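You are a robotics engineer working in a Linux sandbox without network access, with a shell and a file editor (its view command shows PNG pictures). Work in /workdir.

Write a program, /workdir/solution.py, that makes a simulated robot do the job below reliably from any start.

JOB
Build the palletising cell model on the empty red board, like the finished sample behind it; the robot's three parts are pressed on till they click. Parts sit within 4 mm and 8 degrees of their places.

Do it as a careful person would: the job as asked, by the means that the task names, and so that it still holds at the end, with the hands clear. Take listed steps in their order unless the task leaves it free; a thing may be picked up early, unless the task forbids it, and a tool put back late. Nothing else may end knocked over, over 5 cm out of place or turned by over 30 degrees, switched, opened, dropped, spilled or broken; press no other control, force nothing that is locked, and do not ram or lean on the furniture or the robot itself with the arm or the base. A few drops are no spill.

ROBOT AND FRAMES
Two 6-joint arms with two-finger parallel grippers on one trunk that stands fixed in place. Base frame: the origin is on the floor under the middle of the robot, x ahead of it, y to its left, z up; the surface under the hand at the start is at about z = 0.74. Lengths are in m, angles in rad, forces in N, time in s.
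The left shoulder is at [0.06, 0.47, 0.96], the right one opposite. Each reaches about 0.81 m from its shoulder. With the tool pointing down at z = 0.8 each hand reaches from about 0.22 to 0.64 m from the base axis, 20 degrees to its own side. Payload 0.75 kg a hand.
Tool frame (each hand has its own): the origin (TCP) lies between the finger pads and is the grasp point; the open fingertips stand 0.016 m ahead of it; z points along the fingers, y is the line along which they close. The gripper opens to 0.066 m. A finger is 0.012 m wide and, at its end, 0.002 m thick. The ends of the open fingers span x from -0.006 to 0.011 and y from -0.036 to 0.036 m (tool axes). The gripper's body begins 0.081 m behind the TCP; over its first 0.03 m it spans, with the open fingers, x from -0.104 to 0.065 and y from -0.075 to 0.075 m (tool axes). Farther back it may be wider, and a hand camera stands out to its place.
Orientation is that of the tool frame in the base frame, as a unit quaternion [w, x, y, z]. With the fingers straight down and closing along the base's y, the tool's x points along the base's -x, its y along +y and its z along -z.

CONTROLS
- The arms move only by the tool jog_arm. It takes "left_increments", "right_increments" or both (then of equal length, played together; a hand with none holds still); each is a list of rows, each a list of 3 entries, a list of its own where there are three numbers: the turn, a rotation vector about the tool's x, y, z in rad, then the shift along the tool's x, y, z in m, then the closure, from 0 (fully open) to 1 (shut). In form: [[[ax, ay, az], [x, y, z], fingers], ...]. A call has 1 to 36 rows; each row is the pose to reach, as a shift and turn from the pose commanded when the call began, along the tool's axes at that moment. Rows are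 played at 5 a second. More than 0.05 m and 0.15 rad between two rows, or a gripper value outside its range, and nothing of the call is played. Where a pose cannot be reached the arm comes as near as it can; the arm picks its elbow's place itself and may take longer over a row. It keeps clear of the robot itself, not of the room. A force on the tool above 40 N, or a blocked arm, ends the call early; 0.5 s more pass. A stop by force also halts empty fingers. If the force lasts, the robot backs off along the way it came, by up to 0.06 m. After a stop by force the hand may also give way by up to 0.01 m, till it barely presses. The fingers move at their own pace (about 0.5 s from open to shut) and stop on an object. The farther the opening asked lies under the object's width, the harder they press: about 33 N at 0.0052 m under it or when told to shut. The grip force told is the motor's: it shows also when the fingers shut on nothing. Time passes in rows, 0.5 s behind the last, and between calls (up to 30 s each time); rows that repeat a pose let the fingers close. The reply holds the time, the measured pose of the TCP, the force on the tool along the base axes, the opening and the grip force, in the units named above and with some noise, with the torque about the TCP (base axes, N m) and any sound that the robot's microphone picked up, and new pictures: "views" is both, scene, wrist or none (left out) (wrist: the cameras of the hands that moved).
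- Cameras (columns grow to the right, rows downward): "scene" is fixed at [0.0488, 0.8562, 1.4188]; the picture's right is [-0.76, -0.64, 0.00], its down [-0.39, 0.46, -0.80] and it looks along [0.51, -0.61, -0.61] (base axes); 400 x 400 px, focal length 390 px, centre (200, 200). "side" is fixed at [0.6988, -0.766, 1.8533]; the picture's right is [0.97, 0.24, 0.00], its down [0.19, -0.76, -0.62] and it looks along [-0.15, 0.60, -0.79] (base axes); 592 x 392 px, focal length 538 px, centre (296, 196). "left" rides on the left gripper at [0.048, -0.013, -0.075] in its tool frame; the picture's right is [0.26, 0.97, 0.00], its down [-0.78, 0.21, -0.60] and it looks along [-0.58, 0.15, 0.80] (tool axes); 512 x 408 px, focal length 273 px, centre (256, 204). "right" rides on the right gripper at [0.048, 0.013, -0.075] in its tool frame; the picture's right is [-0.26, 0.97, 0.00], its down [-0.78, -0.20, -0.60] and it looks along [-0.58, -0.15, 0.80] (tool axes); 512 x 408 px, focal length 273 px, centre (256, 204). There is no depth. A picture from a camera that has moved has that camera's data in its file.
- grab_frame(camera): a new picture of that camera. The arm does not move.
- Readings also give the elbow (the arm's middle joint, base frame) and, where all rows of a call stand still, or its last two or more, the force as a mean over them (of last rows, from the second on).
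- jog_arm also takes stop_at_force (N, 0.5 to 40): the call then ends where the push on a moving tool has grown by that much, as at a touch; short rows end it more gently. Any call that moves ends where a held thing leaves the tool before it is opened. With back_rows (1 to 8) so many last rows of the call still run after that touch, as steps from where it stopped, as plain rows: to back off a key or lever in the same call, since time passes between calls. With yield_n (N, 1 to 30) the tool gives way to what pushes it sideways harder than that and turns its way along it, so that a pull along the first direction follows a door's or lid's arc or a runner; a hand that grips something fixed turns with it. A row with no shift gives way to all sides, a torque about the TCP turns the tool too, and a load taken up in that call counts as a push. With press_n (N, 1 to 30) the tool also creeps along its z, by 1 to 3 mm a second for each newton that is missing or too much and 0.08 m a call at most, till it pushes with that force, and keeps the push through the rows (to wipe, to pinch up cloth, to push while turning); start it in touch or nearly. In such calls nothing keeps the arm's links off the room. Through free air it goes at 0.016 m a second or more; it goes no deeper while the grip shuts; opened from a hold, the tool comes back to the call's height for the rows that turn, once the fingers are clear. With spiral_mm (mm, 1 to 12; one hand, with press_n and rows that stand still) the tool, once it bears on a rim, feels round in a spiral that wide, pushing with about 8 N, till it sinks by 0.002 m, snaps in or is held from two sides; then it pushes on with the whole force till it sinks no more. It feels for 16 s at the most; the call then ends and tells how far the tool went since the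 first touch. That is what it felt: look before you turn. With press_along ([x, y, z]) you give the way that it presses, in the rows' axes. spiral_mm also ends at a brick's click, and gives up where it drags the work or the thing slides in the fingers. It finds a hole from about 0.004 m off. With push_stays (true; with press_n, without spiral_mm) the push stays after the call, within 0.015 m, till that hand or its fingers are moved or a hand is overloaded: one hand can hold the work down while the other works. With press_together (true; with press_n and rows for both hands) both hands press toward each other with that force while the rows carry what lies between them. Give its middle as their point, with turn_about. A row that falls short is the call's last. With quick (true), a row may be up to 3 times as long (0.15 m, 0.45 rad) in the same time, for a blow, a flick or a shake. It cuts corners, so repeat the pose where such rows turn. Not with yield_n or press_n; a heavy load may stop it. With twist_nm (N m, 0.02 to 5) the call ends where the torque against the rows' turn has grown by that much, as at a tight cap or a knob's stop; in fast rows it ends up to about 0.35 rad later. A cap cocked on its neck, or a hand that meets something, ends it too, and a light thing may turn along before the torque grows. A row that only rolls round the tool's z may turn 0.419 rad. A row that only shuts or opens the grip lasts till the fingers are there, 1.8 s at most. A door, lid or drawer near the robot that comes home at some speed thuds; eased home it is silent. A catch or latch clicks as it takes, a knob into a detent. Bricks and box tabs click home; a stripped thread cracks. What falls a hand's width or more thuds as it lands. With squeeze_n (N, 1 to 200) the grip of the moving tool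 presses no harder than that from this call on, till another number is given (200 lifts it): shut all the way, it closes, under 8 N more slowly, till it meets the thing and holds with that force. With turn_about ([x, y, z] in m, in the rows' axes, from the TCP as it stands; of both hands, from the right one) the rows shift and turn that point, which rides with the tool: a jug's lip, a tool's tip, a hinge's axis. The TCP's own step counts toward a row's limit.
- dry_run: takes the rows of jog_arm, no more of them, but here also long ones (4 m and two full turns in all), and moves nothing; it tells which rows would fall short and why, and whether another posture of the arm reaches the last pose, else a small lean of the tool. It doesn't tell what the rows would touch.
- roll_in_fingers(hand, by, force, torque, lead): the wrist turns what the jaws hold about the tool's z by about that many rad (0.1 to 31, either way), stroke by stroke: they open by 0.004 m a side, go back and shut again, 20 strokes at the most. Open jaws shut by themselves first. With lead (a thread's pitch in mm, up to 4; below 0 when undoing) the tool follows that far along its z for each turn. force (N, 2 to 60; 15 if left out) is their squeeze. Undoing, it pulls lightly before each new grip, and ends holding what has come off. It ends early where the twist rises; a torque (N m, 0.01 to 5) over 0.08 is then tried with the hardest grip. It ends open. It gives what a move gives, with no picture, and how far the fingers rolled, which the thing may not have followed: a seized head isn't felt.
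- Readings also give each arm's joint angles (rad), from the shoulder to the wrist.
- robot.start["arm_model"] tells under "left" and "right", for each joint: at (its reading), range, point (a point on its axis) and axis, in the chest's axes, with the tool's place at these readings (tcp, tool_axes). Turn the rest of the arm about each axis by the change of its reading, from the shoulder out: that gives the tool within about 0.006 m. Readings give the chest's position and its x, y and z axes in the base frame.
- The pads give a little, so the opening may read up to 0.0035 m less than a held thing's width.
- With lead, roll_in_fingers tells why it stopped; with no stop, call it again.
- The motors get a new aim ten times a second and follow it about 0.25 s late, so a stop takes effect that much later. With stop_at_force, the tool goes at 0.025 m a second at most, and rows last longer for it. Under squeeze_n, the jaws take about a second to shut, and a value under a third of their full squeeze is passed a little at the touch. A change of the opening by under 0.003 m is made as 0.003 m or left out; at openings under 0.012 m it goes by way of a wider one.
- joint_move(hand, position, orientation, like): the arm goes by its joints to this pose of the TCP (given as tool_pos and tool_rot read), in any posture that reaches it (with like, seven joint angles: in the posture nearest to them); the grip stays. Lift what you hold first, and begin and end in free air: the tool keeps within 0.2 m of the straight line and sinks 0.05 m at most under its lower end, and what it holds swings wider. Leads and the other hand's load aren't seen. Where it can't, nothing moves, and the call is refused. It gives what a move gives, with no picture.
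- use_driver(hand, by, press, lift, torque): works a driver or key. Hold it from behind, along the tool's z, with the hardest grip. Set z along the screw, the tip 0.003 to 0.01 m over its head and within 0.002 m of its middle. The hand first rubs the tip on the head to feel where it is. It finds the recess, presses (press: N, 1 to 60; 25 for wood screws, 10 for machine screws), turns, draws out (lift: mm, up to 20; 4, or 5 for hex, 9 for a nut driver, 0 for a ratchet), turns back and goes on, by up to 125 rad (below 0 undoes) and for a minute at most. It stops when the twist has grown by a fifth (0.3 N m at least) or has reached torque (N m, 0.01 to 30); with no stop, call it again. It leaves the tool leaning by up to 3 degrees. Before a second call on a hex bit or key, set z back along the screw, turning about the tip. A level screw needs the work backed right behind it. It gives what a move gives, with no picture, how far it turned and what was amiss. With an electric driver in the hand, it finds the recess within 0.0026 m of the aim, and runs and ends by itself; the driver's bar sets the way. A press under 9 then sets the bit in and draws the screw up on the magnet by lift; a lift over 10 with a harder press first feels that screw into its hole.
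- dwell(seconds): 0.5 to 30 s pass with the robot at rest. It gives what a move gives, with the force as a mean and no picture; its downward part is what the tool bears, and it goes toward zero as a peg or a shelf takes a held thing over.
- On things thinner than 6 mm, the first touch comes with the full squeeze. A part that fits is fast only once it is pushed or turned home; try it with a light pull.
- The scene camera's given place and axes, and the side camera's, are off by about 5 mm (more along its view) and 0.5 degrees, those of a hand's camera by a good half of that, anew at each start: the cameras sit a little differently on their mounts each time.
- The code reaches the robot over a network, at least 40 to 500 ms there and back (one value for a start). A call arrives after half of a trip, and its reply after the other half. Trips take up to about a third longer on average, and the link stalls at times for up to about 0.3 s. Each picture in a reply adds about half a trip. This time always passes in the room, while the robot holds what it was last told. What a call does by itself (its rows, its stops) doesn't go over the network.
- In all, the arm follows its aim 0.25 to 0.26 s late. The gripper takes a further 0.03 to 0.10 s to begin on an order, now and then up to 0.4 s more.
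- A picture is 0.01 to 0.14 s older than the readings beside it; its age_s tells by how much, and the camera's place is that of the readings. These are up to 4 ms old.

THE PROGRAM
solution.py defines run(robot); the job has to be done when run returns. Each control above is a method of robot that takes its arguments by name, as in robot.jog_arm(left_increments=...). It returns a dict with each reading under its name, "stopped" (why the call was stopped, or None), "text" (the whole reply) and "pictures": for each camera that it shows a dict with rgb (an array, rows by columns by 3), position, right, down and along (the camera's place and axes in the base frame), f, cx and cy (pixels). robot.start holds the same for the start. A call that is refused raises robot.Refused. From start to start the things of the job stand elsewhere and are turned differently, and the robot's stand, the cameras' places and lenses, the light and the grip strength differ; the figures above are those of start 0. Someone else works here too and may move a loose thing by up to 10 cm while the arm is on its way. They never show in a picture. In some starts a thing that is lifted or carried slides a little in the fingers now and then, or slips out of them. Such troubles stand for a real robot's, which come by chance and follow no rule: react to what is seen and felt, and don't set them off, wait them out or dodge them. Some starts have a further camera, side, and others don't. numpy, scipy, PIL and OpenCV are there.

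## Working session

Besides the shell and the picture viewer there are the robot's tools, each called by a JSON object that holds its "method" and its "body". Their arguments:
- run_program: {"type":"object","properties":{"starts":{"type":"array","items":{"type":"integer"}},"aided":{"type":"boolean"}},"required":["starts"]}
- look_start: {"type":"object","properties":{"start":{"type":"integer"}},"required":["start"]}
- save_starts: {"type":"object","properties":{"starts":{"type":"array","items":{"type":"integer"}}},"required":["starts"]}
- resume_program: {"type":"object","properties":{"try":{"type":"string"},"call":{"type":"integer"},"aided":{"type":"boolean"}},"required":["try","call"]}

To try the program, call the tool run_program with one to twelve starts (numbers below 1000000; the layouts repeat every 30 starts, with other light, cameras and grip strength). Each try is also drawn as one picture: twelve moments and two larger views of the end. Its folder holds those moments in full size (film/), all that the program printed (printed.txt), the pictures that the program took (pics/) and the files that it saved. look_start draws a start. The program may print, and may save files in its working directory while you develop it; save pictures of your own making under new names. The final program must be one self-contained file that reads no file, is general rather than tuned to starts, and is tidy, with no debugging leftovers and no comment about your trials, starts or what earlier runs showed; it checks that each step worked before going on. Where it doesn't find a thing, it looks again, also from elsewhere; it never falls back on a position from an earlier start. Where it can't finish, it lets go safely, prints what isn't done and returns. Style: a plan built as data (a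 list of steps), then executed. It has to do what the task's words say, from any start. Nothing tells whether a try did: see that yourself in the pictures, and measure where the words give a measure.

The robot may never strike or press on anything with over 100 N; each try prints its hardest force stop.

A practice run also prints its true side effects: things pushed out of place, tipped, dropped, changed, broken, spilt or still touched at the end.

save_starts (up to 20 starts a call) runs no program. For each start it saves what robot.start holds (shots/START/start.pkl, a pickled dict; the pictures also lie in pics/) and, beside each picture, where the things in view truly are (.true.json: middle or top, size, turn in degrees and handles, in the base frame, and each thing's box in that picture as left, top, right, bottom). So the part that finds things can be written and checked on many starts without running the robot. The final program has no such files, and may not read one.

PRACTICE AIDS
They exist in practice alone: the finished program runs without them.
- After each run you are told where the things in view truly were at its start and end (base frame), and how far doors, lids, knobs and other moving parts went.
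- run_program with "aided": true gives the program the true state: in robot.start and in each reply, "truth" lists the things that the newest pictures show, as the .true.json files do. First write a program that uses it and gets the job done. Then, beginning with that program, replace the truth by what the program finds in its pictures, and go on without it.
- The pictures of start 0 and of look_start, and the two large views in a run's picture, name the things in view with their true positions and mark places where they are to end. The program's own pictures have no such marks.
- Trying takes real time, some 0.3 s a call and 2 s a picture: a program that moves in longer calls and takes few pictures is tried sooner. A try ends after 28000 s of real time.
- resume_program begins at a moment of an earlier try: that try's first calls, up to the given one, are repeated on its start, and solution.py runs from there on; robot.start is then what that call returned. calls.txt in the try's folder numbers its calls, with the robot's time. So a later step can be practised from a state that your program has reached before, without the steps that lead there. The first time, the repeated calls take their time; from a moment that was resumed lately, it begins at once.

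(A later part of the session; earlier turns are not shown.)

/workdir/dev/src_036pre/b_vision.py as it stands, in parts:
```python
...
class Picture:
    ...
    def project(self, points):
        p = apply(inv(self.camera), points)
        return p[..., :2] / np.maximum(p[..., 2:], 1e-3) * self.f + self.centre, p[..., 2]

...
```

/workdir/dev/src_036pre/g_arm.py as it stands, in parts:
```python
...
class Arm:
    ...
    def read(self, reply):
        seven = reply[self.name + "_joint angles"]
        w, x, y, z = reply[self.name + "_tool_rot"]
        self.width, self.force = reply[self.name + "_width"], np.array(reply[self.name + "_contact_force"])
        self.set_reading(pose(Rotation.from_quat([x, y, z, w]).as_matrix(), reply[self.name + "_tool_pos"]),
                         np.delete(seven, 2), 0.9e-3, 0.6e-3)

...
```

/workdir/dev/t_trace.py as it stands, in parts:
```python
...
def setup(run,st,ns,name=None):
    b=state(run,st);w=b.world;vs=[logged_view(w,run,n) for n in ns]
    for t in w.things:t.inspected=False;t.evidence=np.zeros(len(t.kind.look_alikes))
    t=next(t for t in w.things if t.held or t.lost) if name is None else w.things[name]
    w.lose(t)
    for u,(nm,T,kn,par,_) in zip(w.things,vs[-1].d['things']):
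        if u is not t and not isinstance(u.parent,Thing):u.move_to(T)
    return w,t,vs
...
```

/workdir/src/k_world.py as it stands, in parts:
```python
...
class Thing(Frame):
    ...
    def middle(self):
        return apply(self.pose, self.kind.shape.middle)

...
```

{"method": "run_program", "body": {"starts": [150,151,152,154,155,157,158,160,161,162,163]}}

```text
start 150: the program ran to its end; ended at 3033 s after 1062 calls; force stops 0; side effects: none; picture: runs/036_start150/film.png
truly, at the start (base frame, m): model board middle [0.518, 0.193, 0.755], turned -92.0 degrees; magazine post middle [0.621, 0.57, 0.798], turned -90.0 degrees; model fence middle [0.653, -0.038, 0.789], turned -18.0 degrees; magazine post middle [0.621, 0.522, 0.798], turned -90.0 degrees; model fence middle [0.638, -0.086, 0.789], turned -18.0 degrees; magazine post middle [0.62, 0.474, 0.798], turned -90.0 degrees; model fence middle [0.622, -0.133, 0.789], turned -18.0 degrees; model beacon middle [0.62, 0.426, 0.798], turned -90.0 degrees; model pallet middle [0.465, -0.066, 0.748], turned -111.0 degrees; model cabinet middle [0.35, 0.21, 0.783], turned 55.0 degrees; model wheel middle [0.463, 0.459, 0.752], turned 120.0 degrees; model wheel middle [0.786, 0.57, 0.752], turned -126.0 degrees; model wheel middle [0.679, 0.277, 0.752], turned 33.0 degrees; model wheel middle [0.508, 0.62, 0.752], turned -105.0 degrees; model wheel middle [0.378, 0.523, 0.752], turned 44.0 degrees; robot base middle [0.36, -0.242, 0.763], turned 24.0 degrees
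truly, at the end (base frame, m): model board middle [0.518, 0.193, 0.755], turned -92.0 degrees; magazine post middle [0.464, 0.333, 0.806], turned -47.0 degrees; model fence middle [0.535, 0.038, 0.797], turned -2.0 degrees; magazine post middle [0.463, 0.286, 0.806], turned -92.0 degrees; model fence middle [0.608, 0.132, 0.797], turned 88.0 degrees; magazine post middle [0.504, 0.309, 0.806], turned 163.0 degrees; model fence middle [0.612, 0.23, 0.797], turned 88.0 degrees; model beacon middle [0.604, 0.052, 0.806], turned 178.0 degrees; model pallet middle [0.48, 0.096, 0.764], turned -92.0 degrees; model cabinet middle [0.594, 0.318, 0.799], turned -92.0 degrees; model wheel middle [0.477, 0.31, 0.806], turned 110.0 degrees; model wheel middle [0.455, 0.097, 0.784], turned -143.0 degrees; model wheel middle [0.477, 0.309, 0.782], turned -158.0 degrees; model wheel middle [0.476, 0.31, 0.83], turned -134.0 degrees; model wheel middle [0.504, 0.096, 0.784], turned -138.0 degrees; robot base middle [0.484, 0.206, 0.78], turned -92.0 degrees
(test drop)
post 2: there is nothing between the fingers
Not done: post 2

start 151: the program ran to its end; ended at 3228 s after 1345 calls; force stops 0; side effects: none; picture: runs/036_start151/film.png
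truly, at the start (base frame, m): model board middle [0.469, 0.01, 0.755], turned -89.0 degrees; magazine post middle [0.583, 0.398, 0.798], turned -93.0 degrees; model fence middle [0.61, -0.227, 0.789], turned -23.0 degrees; magazine post middle [0.58, 0.35, 0.798], turned -93.0 degrees; model fence middle [0.591, -0.273, 0.789], turned -23.0 degrees; magazine post middle [0.577, 0.302, 0.798], turned -93.0 degrees; model fence middle [0.571, -0.318, 0.789], turned -23.0 degrees; model beacon middle [0.575, 0.254, 0.798], turned -93.0 degrees; model pallet middle [0.415, -0.288, 0.748], turned -100.0 degrees; model cabinet middle [0.438, 0.286, 0.783], turned 165.0 degrees; model wheel middle [0.487, 0.358, 0.752], turned 147.0 degrees; model wheel middle [0.337, 0.304, 0.752], turned -97.0 degrees; model wheel middle [0.712, 0.37, 0.752], turned 139.0 degrees; model wheel middle [0.302, 0.08, 0.752], turned 15.0 degrees; model wheel middle [0.368, 0.442, 0.752], turned 100.0 degrees; robot base middle [0.287, -0.253, 0.763], turned 136.0 degrees
truly, at the end (base frame, m): model board middle [0.469, 0.009, 0.755], turned -89.0 degrees; magazine post middle [0.449, 0.124, 0.806], turned -123.0 degrees; model fence middle [0.493, -0.144, 0.797], turned -179.0 degrees; magazine post middle [0.407, 0.147, 0.806], turned 85.0 degrees; model fence middle [0.56, 0.051, 0.797], turned 91.0 degrees; magazine post middle [0.409, 0.1, 0.806], turned 166.0 degrees; model fence middle [0.562, -0.047, 0.797], turned 91.0 degrees; model beacon middle [0.561, -0.127, 0.806], turned -109.0 degrees; model pallet middle [0.436, -0.089, 0.764], turned -89.0 degrees; model cabinet middle [0.538, 0.139, 0.799], turned -89.0 degrees; model wheel middle [0.459, -0.088, 0.784], turned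 -120.0 degrees; model wheel middle [0.422, 0.123, 0.83], turned 20.0 degrees; model wheel middle [0.413, -0.088, 0.784], turned 104.0 degrees; model wheel middle [0.421, 0.124, 0.782], turned 23.0 degrees; model wheel middle [0.419, 0.124, 0.806], turned 68.0 degrees; robot base middle [0.433, 0.021, 0.78], turned -89.0 degrees
(test drop)
post 1: there is nothing between the fingers
(test drop)
post 1: test drop
post 1: the post does not lie in the fingers as it seemed to
(test drop)
pallet: there is nothing between the fingers
(test drop)
beacon: there is nothing between the fingers
(test drop)
fence 2: there is nothing between the fingers
upper arm: the arm did not get there
magazine wheel 3: it does not sit right any more
The model is built.

start 152: the program ran to its end; ended at 3219 s after 1180 calls; force stops 0; side effects: none; picture: runs/036_start152/film.png
truly, at the start (base frame, m): model board middle [0.509, 0.029, 0.755], turned -93.0 degrees; magazine post middle [0.533, 0.482, 0.798], turned -84.0 degrees; model fence middle [0.612, -0.196, 0.789], turned -1.0 degrees; magazine post middle [0.538, 0.434, 0.798], turned -84.0 degrees; model fence middle [0.61, -0.246, 0.789], turned -1.0 degrees; magazine post middle [0.543, 0.386, 0.798], turned -84.0 degrees; model fence middle [0.609, -0.296, 0.789], turned -1.0 degrees; model beacon middle [0.548, 0.338, 0.798], turned -84.0 degrees; model pallet middle [0.492, -0.218, 0.748], turned -98.0 degrees; model cabinet middle [0.329, 0.087, 0.783], turned -140.0 degrees; model wheel middle [0.57, 0.252, 0.752], turned 81.0 degrees; model wheel middle [0.493, 0.266, 0.752], turned -61.0 degrees; model wheel middle [0.674, 0.441, 0.752], turned -141.0 degrees; model wheel middle [0.342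, 0.18, 0.752], turned -132.0 degrees; model wheel middle [0.369, 0.252, 0.752], turned 65.0 degrees; robot base middle [0.428, -0.309, 0.763], turned 16.0 degrees
truly, at the end (base frame, m): model board middle [0.508, 0.029, 0.755], turned -93.0 degrees; magazine post middle [0.457, 0.171, 0.806], turned -141.0 degrees; model fence middle [0.597, -0.034, 0.797], turned 87.0 degrees; magazine post middle [0.497, 0.145, 0.806], turned 117.0 degrees; model fence middle [0.602, 0.064, 0.797], turned 87.0 degrees; magazine post middle [0.455, 0.124, 0.806], turned 177.0 degrees; model fence middle [0.522, -0.126, 0.797], turned -3.0 degrees; model beacon middle [0.591, -0.114, 0.806], turned 42.0 degrees; model pallet middle [0.468, -0.067, 0.764], turned -93.0 degrees; model cabinet middle [0.587, 0.153, 0.799], turned -93.0 degrees; model wheel middle [0.469, 0.146, 0.782], turned 59.0 degrees; model wheel middle [0.444, -0.066, 0.784], turned -115.0 degrees; model wheel middle [0.492, -0.068, 0.784], turned -150.0 degrees; model wheel middle [0.47, 0.146, 0.83], turned 166.0 degrees; model wheel middle [0.47, 0.147, 0.806], turned 83.0 degrees; robot base middle [0.474, 0.043, 0.78], turned -93.0 degrees
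(test drop)
magazine wheel 2: there is nothing between the fingers
(test drop)
magazine wheel 3: test drop
(test drop)
post 2: there is nothing between the fingers
post 2: the post is not where it was
Not done: post 2

start 154: the program ran to its end; ended at 2944 s after 1162 calls; force stops 0; side effects: model post on the floor; picture: runs/036_start154/film.png
truly, at the start (base frame, m): model board middle [0.444, 0.076, 0.755], turned -15.0 degrees; magazine post middle [0.565, 0.437, 0.798], turned -90.0 degrees; model fence middle [0.601, -0.205, 0.789], turned -12.0 degrees; magazine post middle [0.565, 0.389, 0.798], turned -90.0 degrees; model fence middle [0.59, -0.254, 0.789], turned -12.0 degrees; magazine post middle [0.565, 0.341, 0.798], turned -90.0 degrees; model fence middle [0.58, -0.303, 0.789], turned -12.0 degrees; model beacon middle [0.565, 0.293, 0.798], turned -90.0 degrees; model pallet middle [0.447, -0.155, 0.748], turned 74.0 degrees; model cabinet middle [0.46, 0.33, 0.783], turned 54.0 degrees; model wheel middle [0.471, 0.434, 0.752], turned 167.0 degrees; model wheel middle [0.654, 0.396, 0.752], turned 51.0 degrees; model wheel middle [0.347, 0.414, 0.752], turned -101.0 degrees; model wheel middle [0.357, 0.527, 0.752], turned -137.0 degrees; model wheel middle [0.368, 0.296, 0.752], turned 113.0 degrees; robot base middle [0.565, -0.429, 0.763], turned -162.0 degrees
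truly, at the end (base frame, m): model board middle [0.444, 0.076, 0.755], turned -15.0 degrees; magazine post middle [0.341, 0.042, 0.806], turned -149.0 degrees; model fence middle [0.428, 0.175, 0.797], turned -15.0 degrees; magazine post middle [0.163, 0.156, 0.005], turned 125.0 degrees; model fence middle [0.523, 0.151, 0.797], turned 166.0 degrees; magazine post middle [0.295, 0.054, 0.806], turned -165.0 degrees; model fence middle [0.599, 0.059, 0.797], turned 75.0 degrees; model beacon middle [0.6, 0.129, 0.806], turned 166.0 degrees; model pallet middle [0.53, 0.018, 0.764], turned 165.0 degrees; model cabinet middle [0.338, 0.178, 0.799], turned -15.0 degrees; model wheel middle [0.537, 0.041, 0.784], turned -97.0 degrees; model wheel middle [0.524, -0.005, 0.784], turned 24.0 degrees; model wheel middle [0.327, 0.064, 0.806], turned -160.0 degrees; model wheel middle [0.323, 0.062, 0.782], turned 125.0 degrees; model wheel middle [0.323, 0.063, 0.83], turned -172.0 degrees; robot base middle [0.424, 0.045, 0.78], turned -15.0 degrees
(test drop)
magazine wheel 1: test drop
(test drop)
post 2: there is nothing between the fingers
post 2: there is nothing between the fingers
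magazine wheel 3: it does not sit right any more
(test drop)
magazine wheel 2: it does not sit right any more
magazine wheel 2: it does not sit right any more
Not done: magazine wheel 2, post 1

start 155: the program ran to its end; ended at 2354 s after 1112 calls; force stops 0; side effects: none; picture: runs/036_start155/film.png
truly, at the start (base frame, m): model board middle [0.503, -0.003, 0.755], turned -93.0 degrees; magazine post middle [0.588, 0.399, 0.798], turned -103.0 degrees; model fence middle [0.628, -0.237, 0.789], turned 7.0 degrees; magazine post middle [0.578, 0.352, 0.798], turned -103.0 degrees; model fence middle [0.634, -0.287, 0.789], turned 7.0 degrees; magazine post middle [0.567, 0.305, 0.798], turned -103.0 degrees; model fence middle [0.639, -0.337, 0.789], turned 7.0 degrees; model beacon middle [0.557, 0.258, 0.798], turned -103.0 degrees; model pallet middle [0.483, -0.228, 0.748], turned -92.0 degrees; model cabinet middle [0.722, 0.347, 0.783], turned 83.0 degrees; model wheel middle [0.336, 0.14, 0.752], turned 154.0 degrees; model wheel middle [0.347, 0.36, 0.752], turned -163.0 degrees; model wheel middle [0.338, 0.27, 0.752], turned -7.0 degrees; model wheel middle [0.732, 0.429, 0.752], turned 48.0 degrees; model wheel middle [0.663, 0.211, 0.752], turned 177.0 degrees; robot base middle [0.714, -0.414, 0.763], turned 107.0 degrees
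truly, at the end (base frame, m): model board middle [0.503, -0.003, 0.755], turned -93.0 degrees; magazine post middle [0.45, 0.091, 0.806], turned -138.0 degrees; model fence middle [0.592, -0.067, 0.797], turned 86.0 degrees; magazine post middle [0.493, 0.113, 0.806], turned -93.0 degrees; model fence middle [0.598, 0.032, 0.797], turned 87.0 degrees; magazine post middle [0.453, 0.138, 0.806], turned -138.0 degrees; model fence middle [0.516, -0.158, 0.797], turned -3.0 degrees; model beacon middle [0.585, -0.146, 0.806], turned -152.0 degrees; model pallet middle [0.463, -0.099, 0.764], turned 86.0 degrees; model cabinet middle [0.583, 0.121, 0.799], turned -94.0 degrees; model wheel middle [0.463, 0.113, 0.782], turned 154.0 degrees; model wheel middle [0.468, 0.117, 0.806], turned 140.0 degrees; model wheel middle [0.438, -0.098, 0.784], turned 34.0 degrees; model wheel middle [0.467, 0.117, 0.83], turned -62.0 degrees; model wheel middle [0.486, -0.101, 0.784], turned 69.0 degrees; robot base middle [0.469, 0.011, 0.78], turned -93.0 degrees
fence 1: there is no room to take the fence that way
(test drop)
magazine wheel 2: there is nothing between the fingers
(test drop)
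base: there is nothing between the fingers
(test drop)
The model is built.

start 157: the program ran to its end; ended at 2547 s after 978 calls; force stops 0; side effects: none; picture: runs/036_start157/film.png
truly, at the start (base frame, m): model board middle [0.472, -0.049, 0.755], turned -86.0 degrees; magazine post middle [0.552, 0.331, 0.798], turned -89.0 degrees; model fence middle [0.539, -0.307, 0.789], turned -2.0 degrees; magazine post middle [0.553, 0.283, 0.798], turned -89.0 degrees; model fence middle [0.537, -0.357, 0.789], turned -2.0 degrees; magazine post middle [0.554, 0.235, 0.798], turned -89.0 degrees; model fence middle [0.536, -0.407, 0.789], turned -2.0 degrees; model beacon middle [0.554, 0.187, 0.798], turned -89.0 degrees; model pallet middle [0.319, -0.315, 0.748], turned -102.0 degrees; model cabinet middle [0.634, 0.2, 0.783], turned 164.0 degrees; model wheel middle [0.472, 0.2, 0.752], turned 113.0 degrees; model wheel middle [0.434, 0.285, 0.752], turned -6.0 degrees; model wheel middle [0.456, 0.362, 0.752], turned -178.0 degrees; model wheel middle [0.444, 0.459, 0.752], turned 64.0 degrees; model wheel middle [0.332, 0.262, 0.752], turned 129.0 degrees; robot base middle [0.329, -0.496, 0.763], turned 168.0 degrees
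truly, at the end (base frame, m): model board middle [0.473, -0.048, 0.755], turned -86.0 degrees; magazine post middle [0.405, 0.087, 0.806], turned -115.0 degrees; model fence middle [0.569, -0.099, 0.797], turned 94.0 degrees; magazine post middle [0.447, 0.066, 0.806], turned -87.0 degrees; model fence middle [0.505, -0.2, 0.797], turned 4.0 degrees; magazine post middle [0.408, 0.039, 0.806], turned -26.0 degrees; model fence middle [0.562, -0.002, 0.797], turned -86.0 degrees; model beacon middle [0.572, -0.179, 0.806], turned -132.0 degrees; model pallet middle [0.445, -0.148, 0.764], turned -86.0 degrees; model cabinet middle [0.536, 0.085, 0.799], turned -86.0 degrees; model wheel middle [0.422, -0.15, 0.784], turned -65.0 degrees; model wheel middle [0.419, 0.062, 0.83], turned 11.0 degrees; model wheel middle [0.418, 0.063, 0.806], turned 109.0 degrees; model wheel middle [0.418, 0.063, 0.782], turned 23.0 degrees; model wheel middle [0.469, -0.147, 0.784], turned 83.0 degrees; robot base middle [0.437, -0.038, 0.78], turned -86.0 degrees
(test drop)
(test drop)
post 1: there is nothing between the fingers
(test drop)
(test drop)
base: test drop
forearm: the arm did not get there
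The model is built.

start 158: the program ran to its end; ended at 2229 s after 921 calls; force stops 0; side effects: none; picture: runs/036_start158/film.png
truly, at the start (base frame, m): model board middle [0.436, 0.075, 0.755], turned -88.0 degrees; magazine post middle [0.574, 0.457, 0.798], turned -89.0 degrees; model fence middle [0.599, -0.216, 0.789], turned 20.0 degrees; magazine post middle [0.575, 0.409, 0.798], turned -89.0 degrees; model fence middle [0.617, -0.263, 0.789], turned 20.0 degrees; magazine post middle [0.576, 0.361, 0.798], turned -89.0 degrees; model fence middle [0.634, -0.31, 0.789], turned 20.0 degrees; model beacon middle [0.577, 0.313, 0.798], turned -89.0 degrees; model pallet middle [0.473, -0.243, 0.748], turned -118.0 degrees; model cabinet middle [0.439, 0.332, 0.783], turned 72.0 degrees; model wheel middle [0.316, 0.382, 0.752], turned 101.0 degrees; model wheel middle [0.703, 0.328, 0.752], turned 157.0 degrees; model wheel middle [0.315, 0.302, 0.752], turned -92.0 degrees; model wheel middle [0.615, 0.149, 0.752], turned 86.0 degrees; model wheel middle [0.339, 0.469, 0.752], turned 118.0 degrees; robot base middle [0.543, -0.451, 0.763], turned 27.0 degrees
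truly, at the end (base frame, m): model board middle [0.436, 0.074, 0.755], turned -89.0 degrees; magazine post middle [0.415, 0.188, 0.806], turned -75.0 degrees; model fence middle [0.529, 0.018, 0.797], turned 91.0 degrees; magazine post middle [0.373, 0.211, 0.806], turned -81.0 degrees; model fence middle [0.462, -0.08, 0.797], turned 1.0 degrees; magazine post middle [0.375, 0.164, 0.806], turned -119.0 degrees; model fence middle [0.527, 0.116, 0.797], turned 91.0 degrees; model beacon middle [0.529, -0.062, 0.806], turned 135.0 degrees; model pallet middle [0.404, -0.025, 0.764], turned 92.0 degrees; model cabinet middle [0.505, 0.203, 0.799], turned -89.0 degrees; model wheel middle [0.389, 0.186, 0.83], turned 23.0 degrees; model wheel middle [0.379, -0.025, 0.784], turned -160.0 degrees; model wheel middle [0.429, -0.024, 0.784], turned 108.0 degrees; model wheel middle [0.388, 0.188, 0.782], turned -100.0 degrees; model wheel middle [0.386, 0.189, 0.806], turned 72.0 degrees; robot base middle [0.401, 0.085, 0.78], turned -89.0 degrees
(test drop)
magazine wheel 1: test drop
(test drop)
magazine wheel 3: there is nothing between the fingers
(test drop)
post 1: there is nothing between the fingers
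cabinet: the cabinet does not lie as it seemed to
(test drop)
cabinet: test drop
cabinet: the cabinet does not lie as it seemed to
The model is built.

start 160: the program ran to its end; ended at 2450 s after 998 calls; force stops 1, the hardest at 40 N; side effects: none; picture: runs/036_start160/film.png
truly, at the start (base frame, m): model board middle [0.49, 0.112, 0.755], turned -88.0 degrees; magazine post middle [0.572, 0.51, 0.798], turned -99.0 degrees; model fence middle [0.674, -0.148, 0.789], turned -15.0 degrees; magazine post middle [0.565, 0.463, 0.798], turned -99.0 degrees; model fence middle [0.661, -0.196, 0.789], turned -15.0 degrees; magazine post middle [0.557, 0.415, 0.798], turned -99.0 degrees; model fence middle [0.649, -0.245, 0.789], turned -15.0 degrees; model beacon middle [0.549, 0.368, 0.798], turned -99.0 degrees; model pallet middle [0.451, -0.146, 0.748], turned -115.0 degrees; model cabinet middle [0.437, 0.403, 0.783], turned -102.0 degrees; model wheel middle [0.321, 0.303, 0.752], turned 69.0 degrees; model wheel middle [0.338, 0.436, 0.752], turned 82.0 degrees; model wheel middle [0.666, 0.27, 0.752], turned 153.0 degrees; model wheel middle [0.326, 0.199, 0.752], turned -36.0 degrees; model wheel middle [0.658, 0.396, 0.752], turned 13.0 degrees; robot base middle [0.452, -0.263, 0.763], turned 113.0 degrees
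truly, at the end (base frame, m): model board middle [0.49, 0.112, 0.755], turned -88.0 degrees; magazine post middle [0.469, 0.227, 0.806], turned -132.0 degrees; model fence middle [0.516, -0.041, 0.797], turned 2.0 degrees; magazine post middle [0.428, 0.249, 0.806], turned -134.0 degrees; model fence middle [0.584, 0.056, 0.797], turned 92.0 degrees; magazine post middle [0.429, 0.202, 0.806], turned -133.0 degrees; model fence middle [0.581, 0.155, 0.797], turned 92.0 degrees; model beacon middle [0.584, -0.024, 0.806], turned -29.0 degrees; model pallet middle [0.457, 0.013, 0.764], turned 92.0 degrees; model cabinet middle [0.558, 0.242, 0.799], turned -88.0 degrees; model wheel middle [0.442, 0.225, 0.83], turned 52.0 degrees; model wheel middle [0.434, 0.013, 0.784], turned 135.0 degrees; model wheel middle [0.441, 0.225, 0.782], turned -48.0 degrees; model wheel middle [0.442, 0.225, 0.806], turned -29.0 degrees; model wheel middle [0.482, 0.014, 0.784], turned 52.0 degrees; robot base middle [0.455, 0.123, 0.78], turned -88.0 degrees
(test drop)
magazine wheel 2: there is nothing between the fingers
(test drop)
magazine wheel 2: there is nothing between the fingers
(test drop)
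(test drop)
pallet wheel 1: there is nothing between the fingers
(test drop)
pallet wheel 2: test drop
forearm: that is out of the arm's reach
The model is built.

start 161: the program ran to its end; ended at 2267 s after 906 calls; force stops 0; side effects: none; picture: runs/036_start161/film.png
truly, at the start (base frame, m): model board middle [0.441, 0.042, 0.755], turned 164.0 degrees; magazine post middle [0.618, 0.393, 0.798], turned -94.0 degrees; model fence middle [0.568, -0.182, 0.789], turned 2.0 degrees; magazine post middle [0.614, 0.345, 0.798], turned -94.0 degrees; model fence middle [0.57, -0.232, 0.789], turned 2.0 degrees; magazine post middle [0.611, 0.297, 0.798], turned -94.0 degrees; model fence middle [0.573, -0.282, 0.789], turned 2.0 degrees; model beacon middle [0.607, 0.249, 0.798], turned -94.0 degrees; model pallet middle [0.395, -0.183, 0.748], turned -64.0 degrees; model cabinet middle [0.293, 0.272, 0.783], turned -147.0 degrees; model wheel middle [0.399, 0.469, 0.752], turned 4.0 degrees; model wheel middle [0.39, 0.539, 0.752], turned 169.0 degrees; model wheel middle [0.732, 0.424, 0.752], turned -4.0 degrees; model wheel middle [0.575, 0.492, 0.752], turned 79.0 degrees; model wheel middle [0.503, 0.343, 0.752], turned -26.0 degrees; robot base middle [0.298, -0.24, 0.763], turned 178.0 degrees
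truly, at the end (base frame, m): model board middle [0.441, 0.042, 0.755], turned 164.0 degrees; magazine post middle [0.545, 0.073, 0.806], turned 176.0 degrees; model fence middle [0.287, 0.063, 0.797], turned 74.0 degrees; magazine post middle [0.556, 0.028, 0.806], turned 118.0 degrees; model fence middle [0.36, -0.031, 0.797], turned -16.0 degrees; magazine post middle [0.59, 0.06, 0.806], turned -166.0 degrees; model fence middle [0.453, -0.057, 0.797], turned -16.0 degrees; model beacon middle [0.283, -0.006, 0.806], turned -15.0 degrees; model pallet middle [0.356, 0.103, 0.764], turned 164.0 degrees; model cabinet middle [0.544, -0.063, 0.799], turned 164.0 degrees; model wheel middle [0.563, 0.054, 0.806], turned -177.0 degrees; model wheel middle [0.564, 0.053, 0.782], turned -31.0 degrees; model wheel middle [0.362, 0.125, 0.784], turned 101.0 degrees; model wheel middle [0.349, 0.08, 0.784], turned 21.0 degrees; model wheel middle [0.565, 0.054, 0.83], turned 179.0 degrees; robot base middle [0.462, 0.072, 0.78], turned 164.0 degrees
(test drop)
(test drop)
The model is built.

start 162: the program ran to its end; ended at 1981 s after 891 calls; force stops 0; side effects: none; picture: runs/036_start162/film.png
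truly, at the start (base frame, m): model board middle [0.438, -0.015, 0.755], turned -85.0 degrees; magazine post middle [0.574, 0.35, 0.798], turned -88.0 degrees; model fence middle [0.584, -0.245, 0.789], turned 9.0 degrees; magazine post middle [0.575, 0.302, 0.798], turned -88.0 degrees; model fence middle [0.592, -0.295, 0.789], turned 9.0 degrees; magazine post middle [0.576, 0.254, 0.798], turned -88.0 degrees; model fence middle [0.6, -0.344, 0.789], turned 9.0 degrees; model beacon middle [0.578, 0.206, 0.798], turned -88.0 degrees; model pallet middle [0.441, -0.257, 0.748], turned -99.0 degrees; model cabinet middle [0.3, 0.217, 0.783], turned 112.0 degrees; model wheel middle [0.68, 0.303, 0.752], turned -72.0 degrees; model wheel middle [0.367, 0.31, 0.752], turned -135.0 degrees; model wheel middle [0.576, 0.465, 0.752], turned -28.0 degrees; model wheel middle [0.44, 0.215, 0.752], turned -108.0 degrees; model wheel middle [0.453, 0.431, 0.752], turned 10.0 degrees; robot base middle [0.401, -0.341, 0.763], turned -37.0 degrees
truly, at the end (base frame, m): model board middle [0.438, -0.015, 0.755], turned -85.0 degrees; magazine post middle [0.373, 0.071, 0.806], turned -132.0 degrees; model fence middle [0.527, 0.032, 0.797], turned 95.0 degrees; magazine post middle [0.411, 0.098, 0.806], turned 123.0 degrees; model fence middle [0.535, -0.065, 0.797], turned 95.0 degrees; magazine post middle [0.369, 0.118, 0.806], turned -116.0 degrees; model fence middle [0.473, -0.167, 0.797], turned 5.0 degrees; model beacon middle [0.54, -0.145, 0.806], turned -144.0 degrees; model pallet middle [0.412, -0.116, 0.764], turned 95.0 degrees; model cabinet middle [0.5, 0.118, 0.799], turned -85.0 degrees; model wheel middle [0.387, -0.118, 0.784], turned -36.0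 degrees; model wheel middle [0.436, -0.113, 0.784], turned 4.0 degrees; model wheel middle [0.385, 0.095, 0.83], turned -89.0 degrees; model wheel middle [0.384, 0.095, 0.782], turned -93.0 degrees; model wheel middle [0.384, 0.097, 0.806], turned -34.0 degrees; robot base middle [0.403, -0.006, 0.78], turned -85.0 degrees
(test drop)
magazine wheel 1: test drop
(test drop)
pallet wheel 2: test drop
(test drop)
beacon: there is nothing between the fingers
The model is built.

start 163: the program ran to its end; ended at 6537 s after 2312 calls; force stops 4, the hardest at 40 N; side effects: model wheel on the floor; model wheel on the floor; picture: runs/036_start163/film.png
truly, at the start (base frame, m): model board middle [0.448, -0.036, 0.755], turned -178.0 degrees; magazine post middle [0.549, 0.323, 0.798], turned -94.0 degrees; model fence middle [0.512, -0.247, 0.789], turned 13.0 degrees; magazine post middle [0.546, 0.275, 0.798], turned -94.0 degrees; model fence middle [0.523, -0.296, 0.789], turned 13.0 degrees; magazine post middle [0.543, 0.227, 0.798], turned -94.0 degrees; model fence middle [0.534, -0.344, 0.789], turned 13.0 degrees; model beacon middle [0.54, 0.18, 0.798], turned -94.0 degrees; model pallet middle [0.324, -0.232, 0.748], turned 40.0 degrees; model cabinet middle [0.702, 0.272, 0.783], turned -83.0 degrees; model wheel middle [0.312, 0.236, 0.752], turned 66.0 degrees; model wheel middle [0.42, 0.275, 0.752], turned -55.0 degrees; model wheel middle [0.457, 0.446, 0.752], turned -130.0 degrees; model wheel middle [0.639, 0.169, 0.752], turned 149.0 degrees; model wheel middle [0.355, 0.147, 0.752], turned 64.0 degrees; robot base middle [0.535, -0.538, 0.763], turned -56.0 degrees
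truly, at the end (base frame, m): model board middle [0.438, -0.041, 0.755], turned 180.0 degrees; magazine post middle [0.577, 0.017, 0.806], turned 12.0 degrees; model fence middle [0.284, -0.063, 0.797], turned 90.0 degrees; magazine post middle [0.553, -0.024, 0.806], turned -11.0 degrees; model fence middle [0.38, -0.133, 0.797], turned 0.0 degrees; magazine post middle [0.443, 0.055, 0.761], turned 67.0 degrees; model fence middle [0.478, -0.134, 0.797], turned 0.0 degrees; model beacon middle [0.3, -0.131, 0.806], turned -99.0 degrees; model pallet middle [0.34, -0.006, 0.764], turned 0.0 degrees; model cabinet middle [0.566, -0.114, 0.799], turned 180.0 degrees; model wheel middle [0.017, 0.257, 0.02], turned -155.0 degrees; model wheel middle [-0.006, 0.475, 0.021], turned -20.0 degrees; model wheel middle [0.341, -0.029, 0.784], turned -44.0 degrees; model wheel middle [0.341, 0.017, 0.784], turned 46.0 degrees; model wheel middle [0.546, -0.008, 0.791], turned 3.0 degrees; robot base middle [0.45, -0.006, 0.78], turned 179.0 degrees
magazine wheel 1: the wheel does not lie as it seemed to
(test drop)
post 1: there is nothing between the fingers
(test drop)
post 1: there is nothing between the fingers
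(test drop)
post 1: there is nothing between the fingers
magazine wheel 3: it does not sit right any more
magazine wheel 3: stopped in row 4 (right hand): the force on the tool passed its limit at 40 N (the readings are from after the stop); the commanded pose is now the measured one
magazine wheel 3: stopped in row 7 (right hand): the force on the tool passed its limit at 40 N (the readings are from after the stop); the commanded pose is now the measured one
magazine wheel 3: stopped in row 5 (right hand): the force on the tool passed its limit at 40 N (the readings are from after the stop); the commanded pose is now the measured one
post 1: the arm did not get there
(test drop)
post 1: test drop
post 1: that is out of the arm's reach
post 1: that is out of the arm's reach
post 1: that is out of the arm's reach
post 1: that is out of the arm's reach
post 1: that is out of the arm's reach
post 1: that is out of the arm's reach
post 1: that is out of the arm's reach
magazine wheel 3: it does not sit right any more
magazine wheel 3: stopped in row 8 (right hand): the force on the tool passed its limit at 40 N (the readings are from after the stop); the commanded pose is now the measured one
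magazine wheel 3: there is nothing between the fingers
(test drop)
magazine wheel 3: there is nothing between the fingers
magazine wheel 3: there is nothing between the fingers
magazine wheel 3: there is nothing between the fingers
beacon: the beacon does not lie as it seemed to
magazine wheel 1: it does not sit right any more
magazine wheel 2: it does not sit right any more
magazine wheel 1: it does not sit right any more
Not done: magazine wheel 1, magazine wheel 2, magazine wheel 3, post 1, post 3
```

```bash
cd /workdir; ls runs | tail -12; for s in 150 152; do echo == $s; grep -n "DROP\|trace\|! \|> hunt\|< next_pick" runs/036_start$s/log.txt | cut -c1-150 | grep -A12 "DROP" | head -48; ls runs/036_start$s/s*.pkl | xargs -n1 basename | tr '\n' ' '; done
```

```text
035_start174
036_start150
036_start151
036_start152
036_start154
036_start155
036_start157
036_start158
036_start160
036_start161
036_start162
036_start163
== 150
228:[233 539s c94 w649]  DROP left_increments 3 5
230:[233 542s c94 w649] ! put Trouble('there is nothing between the fingers')
233:[235 545s c94 w651]  > hunt
238:[247 560s c99 w678]   trace post [61] q 0.35 share 0.42 n 27 [897.7 338.3 918. ] [-0.14, -0.99, 0.02]
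240:[250 575s c107 w713]   trace post [61, 62] q 0.28 share 0.40 n 53 [906.3 356.1 917.3] [-0.08, 1.0, 0.04]
242:[252 586s c116 w743]   trace post [61, 62, 63] q 0.20 share 0.18 n 21 [909.3 349.3 915.4] [-0.07, -1.0, 0.01]
244:[256 605s c121 w768]   trace post [64] q 0.30 share 0.45 n 40 [274.1  24.4 759.7] [0.51, -0.77, 0.38]
247:[258 615s c129 w797]   trace post [64, 65] q 0.23 share 0.47 n 77 [246.   26.6 740.5] [0.01, 1.0, -0.06]
250:[260 630s c139 w830]   trace post [64, 65, 66] q 0.15 share 0.46 n 78 [245.6  27.9 739.8] [-0.01, -1.0, -0.01]
253:[262 646s c144 w848]   trace post [67] q 0.14 share 0.66 n 17 [487.6 416.3 756.2] [0.45, 0.87, -0.2]
256:[265 664s c150 w872]   trace post [68] q 0.12 share 0.24 n 21 [893.6 530.3 780.1] [0.39, -0.57, -0.73]
260:[267 672s c155 w896]   trace post [69] q 0.07 share 0.81 n 12 [476.6 345.  800.6] [-0.43, -0.04, 0.9]
262:[269 682s c160 w912]   trace post [70] q -0.00 share 0.00 n 0 [438.3 334.7 845.4] [-0.08, -0.06, 1.0]
s0026.pkl s0233.pkl s0879.pkl s0932.pkl s0967.pkl s1060.pkl == 152
71:[71 162s c47 w307]  DROP left_increments 1 6
73:[71 166s c47 w307] ! put Trouble('there is nothing between the fingers')
75:[72 167s c47 w307]  > hunt
80:[77 174s c52 w319]   trace wheel [19] q 0.53 share 0.75 n 38 [466.9 283.8 749.2] [0.01, 0.02, -1.0]
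82:[79 186s c59 w342]   trace wheel [19, 20] q 0.73 share 0.89 n 46 [465.1 282.1 752.9] [0.0, 0.0, -1.0]
85:[79 186s c61 w344] < next_pick ('magazine wheel 2', 'wheel@[366.4 253.8 752.3]', np.float64(0.0), 'Put')
117:[109 249s c68 w403] < next_pick ('magazine wheel 3', 'wheel@[340.5 181.5 752.3]', np.float64(0.1), 'Put')
137:[133 296s c72 w448]  DROP left_increments 2 5
139:[133 299s c72 w448] ! put Trouble('test drop')
162:[151 325s c78 w485] < next_pick ('post 3', 'post@[538.6 390.6 798.1]', np.float64(0.6), 'Put')
203:[201 419s c91 w588] < next_pick ('post 1', 'post@[532.6 437.8 798.3]', np.float64(0.6), 'Put')
247:[240 510s c105 w683] < next_pick ('post 2', 'post@[527.  485.9 798.5]', np.float64(0.5), 'Put')
273:[264 560s c111 w746]  DROP left_increments 4 7
275:[264 564s c111 w746] ! put Trouble('there is nothing between the fingers')
278:[266 567s c111 w748]  > hunt
284:[276 579s c117 w770]   trace post [66] q 0.06 share 0.07 n 74 [253.1  37.2 759.2] [-0.51, 0.77, -0.38]
288:[279 596s c121 w794]   trace post [67] q 0.37 share 0.58 n 45 [268.2  60.5 742.7] [0.01, -1.0, -0.01]
292:[282 615s c130 w833]   trace post [67, 68] q 0.38 share 0.50 n 84 [240.9  49.1 785.2] [0.27, 0.57, -0.77]
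297:[285 632s c140 w868]   trace post [67, 68, 69] q 0.53 share 0.81 n 46 [252.3  78.1 750. ] [0.0, 1.0, -0.04]
301:[287 650s c150 w902]   trace post [68, 69, 70] q 0.26 share 0.61 n 28 [567.6 241.4 751.6] [0.85, 0.49, 0.19]
303:[290 664s c155 w929]   trace post [71] q 0.35 share 0.48 n 44 [379.5  50.5 843. ] [0.66, -0.47, 0.59]
307:[292 676s c163 w958]   trace post [71, 72] q 0.39 share 0.34 n 21 [268.4 244.6 783.9] [0.06, 0.48, 0.88]
309:[295 693s c173 w1005]   trace post [71, 72, 73] q 0.23 share 0.45 n 94 [248.3 260.  773. ] [0.12, -0.89, -0.44]
312:[298 710s c184 w1033]   trace post [72, 73, 74] q 0.37 share 0.77 n 66 [458.7 172.9 811.8] [-0.0, -0.02, 1.0]
315:[301 725s c189 w1059]   trace post [75] q 0.39 share 0.86 n 50 [454.1 173.2 827.8] [0.28, -0.1, 0.95]
s0024.pkl s0071.pkl s0133.pkl s0264.pkl s0959.pkl s0987.pkl s1069.pkl s1143.pkl s1177.pkl 
```

```bash
cd /workdir && export OMP_NUM_THREADS=1 OPENBLAS_NUM_THREADS=1; sed -n '218,242p' runs/036_start150/log.txt | cut -c1-170; python - <<'EOF'
exec(open('/workdir/dev/t_trace.py').read().split("if __name__")[0])
ims=[]
for run,st,ns in (('036_start150',233,[61,62,64]),('036_start152',264,[66,67,72])):
    w,t,vs=setup(run,st,ns)
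    for v in vs:
        im=(255*(v.picture.rgb[...,::-1]/255.)**.7).astype(np.uint8).copy();px=v.picture.project(t.middle[None])[0][0].astype(int);cv2.circle(im,tuple(int(a) for a in px),25,(0,255,0),1);ims.append(im)
cv2.imwrite('/workdir/view/a.png',np.vstack([np.hstack(ims[:3]),np.hstack(ims[3:])]))
EOF
```

```text
[226 523s c92 w629]  v58 l board True 0.95 n296 [ 0.1  0.   0.1 -0.   0.2 -0. ] 
[226 523s c92 w630]  v58 l post True 0.57 n44 [ 0.1  0.  -0.2 -0.   0.1 -0. ] 
[228 527s c93 w635]  v59 r board True 0.82 n661 [-0.2  0.  -0.1 -1.  -1.   0.5] 
[228 527s c93 w635]  v59 r rod rack True 0.98 n25 [ 0.1 -0.   0.3 -1.2  1.   0.6] 
[228 527s c93 w635]  v59 r post True 1.00 n70 [ 0.  -0.   0.1  0.4  0.1  0.5] 
[230 534s c93 w642]  v60 r board True 0.83 n1120 [ 0.  -0.1  0.   0.4  0.2 -0.1] 
[230 534s c94 w643]  way v60 cabinet edge [3.6 1.  0.6] col [22.6 20.3 13.2]
[230 534s c94 w643]  v60 r cabinet True 0.77 n31 [ 0. -0. -0. -0.  0.  0.] [  -83.5 -1155.  -1708.5]
[230 534s c94 w643]  v60 r post True 0.93 n48 [ 0.1 -0.   0.1 -0.1  0.2  0.2] 
[231 537s c94 w645]  MISS l [ 0.4 -0.3  3. ] of [ 3.8 -7.5 -2.7] F [-3.4  1.5 -0.6] lag [ 0.7 -0.7 -0.9 -0.   1.1  3.6]
[233 539s c94 w649]  DROP left_increments 3 5
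[233 542s c94 w649]  TEXT jog_arm ['test drop; the commanded pose is now the measured one']
[233 542s c94 w649] ! put Trouble('there is nothing between the fingers')
[233 542s c94 w649] > recover
[235 545s c94 w651]  MISS l [ 3.8 -0.8 12.1] of [ 0.  0. 15.] F [ 8.7 -3.5  0.8] lag [ 0.7  3.9 -0.8 -0.  -3.   0.1]
[235 545s c94 w651]  > hunt
[235 545s c94 w651]   > move_joints
[242 554s c94 w656]   > move_joints
[247 560s c95 w662]   v61 l board True 0.89 n600 [ 0.1 -0.2  0.1  0.7  0.1  0.3] 
[247 560s c95 w662]   v61 l rod rack True 0.92 n103 [ 0.   0.  -0.   0.2 -0.   0.2] 
[247 560s c99 w678]   trace post [61] q 0.35 share 0.42 n 27 [897.7 338.3 918. ] [-0.14, -0.99, 0.02]
[250 575s c99 w686]   v62 l board True 0.73 n190 [-0.1  0.  -0.  -0.6 -0.8  0.3] 
[250 575s c107 w713]   trace post [61, 62] q 0.28 share 0.40 n 53 [906.3 356.1 917.3] [-0.08, 1.0, 0.04]
[252 586s c107 w719]   v63 l board True 0.71 n481 [-0.  -0.1 -0.   0.3 -0.7 -0.7] 
[252 586s c116 w743]   trace post [61, 62, 63] q 0.20 share 0.18 n 21 [909.3 349.3 915.4] [-0.07, -1.0, 0.01]
```

View /workdir/view/a.png

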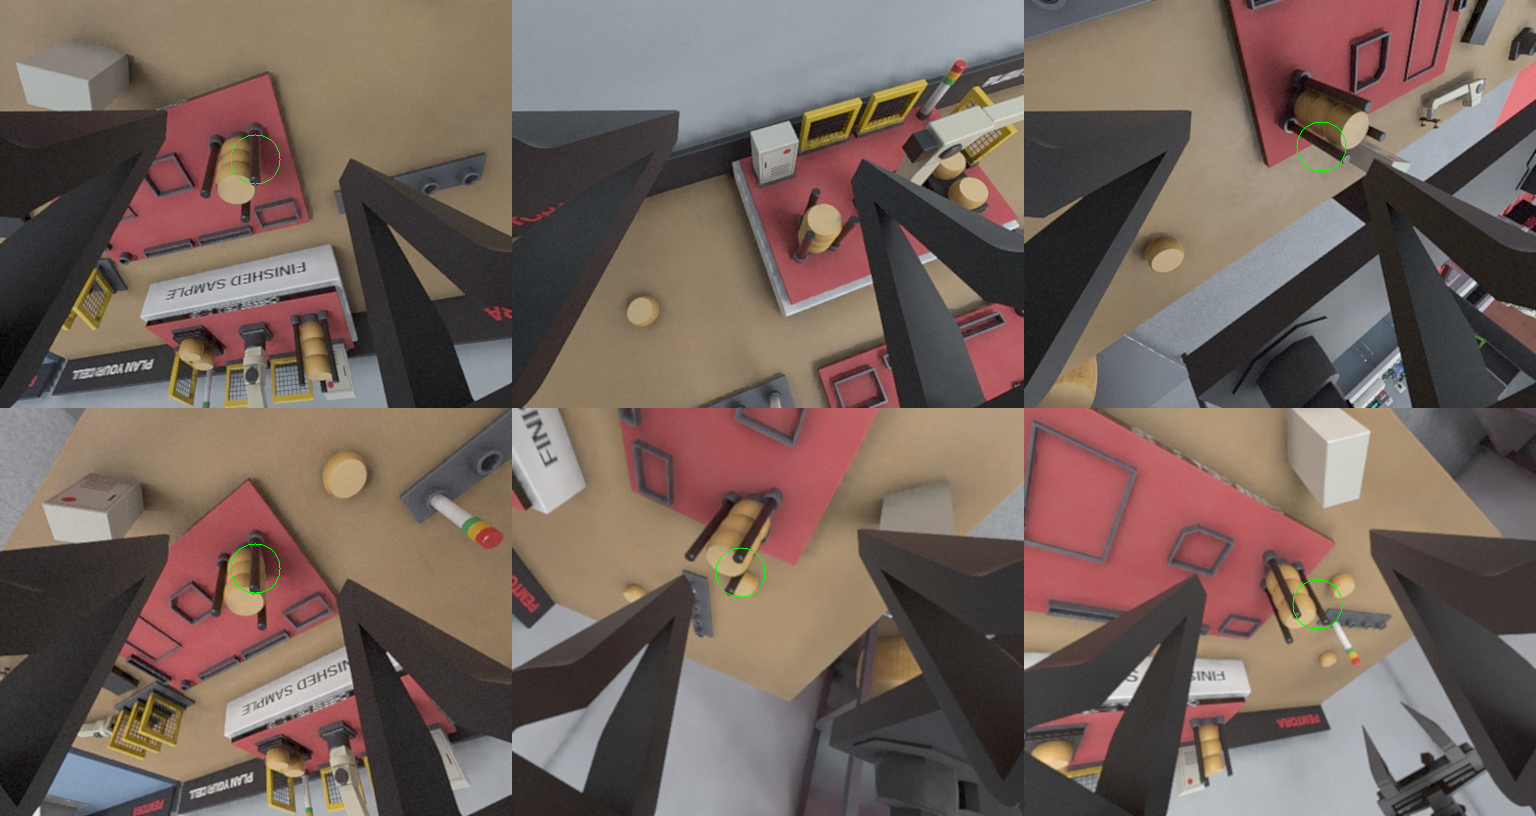

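```bash
cd /workdir && grep -n "DROP\|trace\|! \|< next_pick\|holds.*False\|> pick\|> put\|> hand_over" runs/036_start163/log.txt | cut -c1-165 | sed -n '14,90p' | grep -v "q 0.[01]\|q -0"
```

```text
134:[155 340s c62 w458] < next_pick ('post 2', 'post@[547.8 323.  798.1]', np.float64(2.5), 'Put')
141:[160 353s c63 w468] > pick post@[547.8 323.1 798.1] left pad[ 0.  0. 95.] z[ 0.7 -0.2 -0.6] w10 c1.3
153:[175 386s c67 w500] > put post@[547.5 322.1 846.6]
185:[212 476s c77 w595] < next_pick ('post 1', 'post@[542.5 227.1 798.1]', np.float64(1.7), 'Put')
191:[217 493s c79 w608] > pick post@[542.5 227.1 798.1] left pad[ 0.  0. 95.] z[-0.6  0.3 -0.8] w10 c1.0
204:[230 516s c82 w626] > put post@[540.6 228.4 843.3]
214:[247 569s c85 w678]  DROP left_increments 3 7
216:[247 572s c85 w678] ! put Trouble('there is nothing between the fingers')
223:[254 581s c91 w702]   trace post [53] q 0.23 share 0.41 n 51 [221.   92.7 745.9] [-0.03, 1.0, -0.02]
237:[266 623s c113 w790]   trace post [57] q 0.33 share 0.57 n 21 [399.1 600.4 744.6] [1.0, 0.04, -0.01]
238:[268 632s c120 w805]   trace post [57, 58] q 0.34 share 0.57 n 21 [410.1 606.5 740.8] [-1.0, -0.01, 0.01]
240:[273 650s c129 w843]   trace post [57, 58, 59] q 0.48 share 0.57 n 21 [403.8 604.2 742.3] [1.0, 0.01, 0.01]
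244:[279 687s c147 w906]   trace post [62] q 0.26 share 0.62 n 17 [921.8 200.7 746.2] [-0.12, 0.99, 0.05]
250:[285 713s c157 w955]   trace post [64] q 0.50 share 0.69 n 30 [634.6  13.1 870.1] [-0.93, 0.36, -0.08]
255:[291 742s c170 w1014]   trace post [66] q 0.26 share 0.54 n 16 [558.2 -27.3 898.8] [0.16, 0.35, -0.92]
266:[299 779s c192 w1085]   trace post [70] q 0.43 share 0.47 n 53 [ 694.2 -734.3  754.7] [0.98, 0.12, 0.14]
268:[301 790s c199 w1114]   trace post [70, 71] q 0.37 share 0.47 n 55 [ 625.8 -741.7  746.5] [1.0, 0.02, 0.01]
269:[303 806s c209 w1144]   trace post [70, 71, 72] q 0.36 share 0.68 n 55 [ 649.9 -734.6  766.8] [-0.9, -0.22, -0.38]
279:[318 878s c234 w1231] < next_pick ('post 1', 'post@[545.4 275.  798.2]', np.float64(2.0), 'Put')
285:[320 890s c235 w1238] > pick post@[545.4 275.  798.2] left pad[ 0. -0. 95.] z[ 0.6 -0.2 -0.8] w10 c1.1
299:[336 928s c237 w1264] > put post@[544.8 275.6 840.7]
322:[371 1030s c244 w1361]  DROP left_increments 3 5
324:[371 1032s c244 w1361] ! put Trouble('there is nothing between the fingers')
330:[378 1041s c249 w1376]   trace post [89] q 0.66 share 0.98 n 54 [504.2  -8.4 764.4] [-0.99, 0.09, 0.13]
335:[384 1058s c257 w1407]   trace post [89, 90] q 0.65 share 0.92 n 80 [505.5  -6.  767.8] [-0.98, 0.1, 0.14]
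338:[384 1058s c257 w1407] < next_pick ('post 1', 'post@[505.7  -6.6 768.7]', np.float64(2.6), 'Put')
344:[386 1069s c259 w1415] > pick post@[505.7  -6.6 768.7] right pad[ 0.  0. 95.] z[ 0.7 -0.2 -0.6] w10 c1.7
355:[403 1110s c261 w1445] > put post@[506.2  -8.  882.9]
360:[409 1125s c262 w1465]  DROP right_increments 4 11
362:[409 1128s c262 w1465] ! put Trouble('there is nothing between the fingers')
369:[417 1140s c267 w1481]   trace post [96] q 0.30 share 0.88 n 37 [429.7 -96.5 768.3] [0.58, -0.81, 0.13]
375:[424 1161s c278 w1508]   trace post [98] q 0.42 share 0.49 n 51 [859.5 -21.2 917.9] [0.42, 0.9, -0.1]
384:[435 1206s c295 w1551]   trace post [101] q 0.37 share 0.44 n 45 [849.7  10.9 921. ] [-0.44, -0.89, 0.13]
386:[439 1219s c302 w1570]   trace post [101, 102] q 0.22 share 0.34 n 58 [882.  -16.  912.7] [-0.09, 0.99, 0.07]
388:[441 1234s c311 w1590]   trace post [101, 102, 103] q 0.27 share 0.84 n 19 [885.7 -18.7 900.5] [0.05, 1.0, -0.01]
392:[445 1264s c326 w1628]   trace post [105] q 0.49 share 0.85 n 45 [ 430.  -100.4  764. ] [-0.57, 0.82, -0.11]
395:[449 1277s c333 w1642]   trace post [105, 106] q 0.51 share 0.85 n 64 [428.5 -95.9 765.3] [-0.57, 0.81, -0.12]
397:[452 1295s c342 w1662]   trace post [105, 106, 107] q 0.54 share 0.96 n 76 [429.4 -96.2 766.5] [-0.57, 0.81, -0.11]
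399:[455 1315s c351 w1682]   trace post [106, 107, 108] q 0.70 share 0.96 n 76 [429.4 -96.2 766.4] [-0.57, 0.81, -0.11]
404:[455 1315s c352 w1683] < next_pick ('post 1', 'post@[429.3 -96.3 766.8]', np.float64(4.7), 'Pass')
408:[457 1328s c353 w1690]  holds wheel False [ -0.6  -0.  -15.7   0.7   5.   -0. ]
411:[457 1328s c353 w1691] < next_pick ('magazine wheel 3', 'wheel@[564.9  17.5 830. ]', np.float64(1.3), 'Put')
414:[457 1328s c353 w1691] > pick wheel@[564.9  17.5 830. ] right pad[-0. -0. 13.] z[-0.5 -0.5 -0.8] w41 c0.7
428:[475 1373s c355 w1726] > put wheel@[567.5  14.9 902.5]
461:[502 1429s c357 w1790] ! put Trouble('stopped in row 4 (right hand): the force on the tool passed its limit at 40 N (the readings are from after the stop); the c
464:[503 1432s c357 w1793] > put wheel@[564.   16.8 900.8]
474:[514 1460s c358 w1821] ! put Trouble('stopped in row 7 (right hand): the force on the tool passed its limit at 40 N (the readings are from after the stop); the c
477:[515 1462s c358 w1824] > put wheel@[567.4  16.  892.1]
485:[525 1486s c359 w1843] ! put Trouble('stopped in row 5 (right hand): the force on the tool passed its limit at 40 N (the readings are from after the stop); the c
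488:[526 1488s c359 w1846] > put wheel@[567.3  13.8 896. ]
525:[566 1568s c364 w1940] < next_pick ('post 1', 'post@[428.9 -96.4 766.8]', np.float64(4.7), 'Pass')
531:[570 1577s c365 w1945] > pick post@[428.9 -96.3 766.8] right pad[ 0.  0. 50.] z[ 0.9 -0.5  0.2] w10 c0.4
544:[584 1602s c367 w1966] > hand_over post@[431.3 -99.1 800.6] pass at [440. -80. 900.] to left pad[ 0.  0. 95.] z[ 0.   0.6 -0.8] w10 c0.5
556:[609 1646s c370 w2006] > put post@[430.2 -74.9 885.1]
567:[627 1705s c380 w2066] ! put Trouble('the arm did not get there')
570:[628 1708s c380 w2068] > put post@[571.4 -22.3 932.5]
612:[676 1794s c388 w2162]  DROP left_increments 3 6
614:[676 1798s c388 w2162] ! put Trouble('test drop')
```

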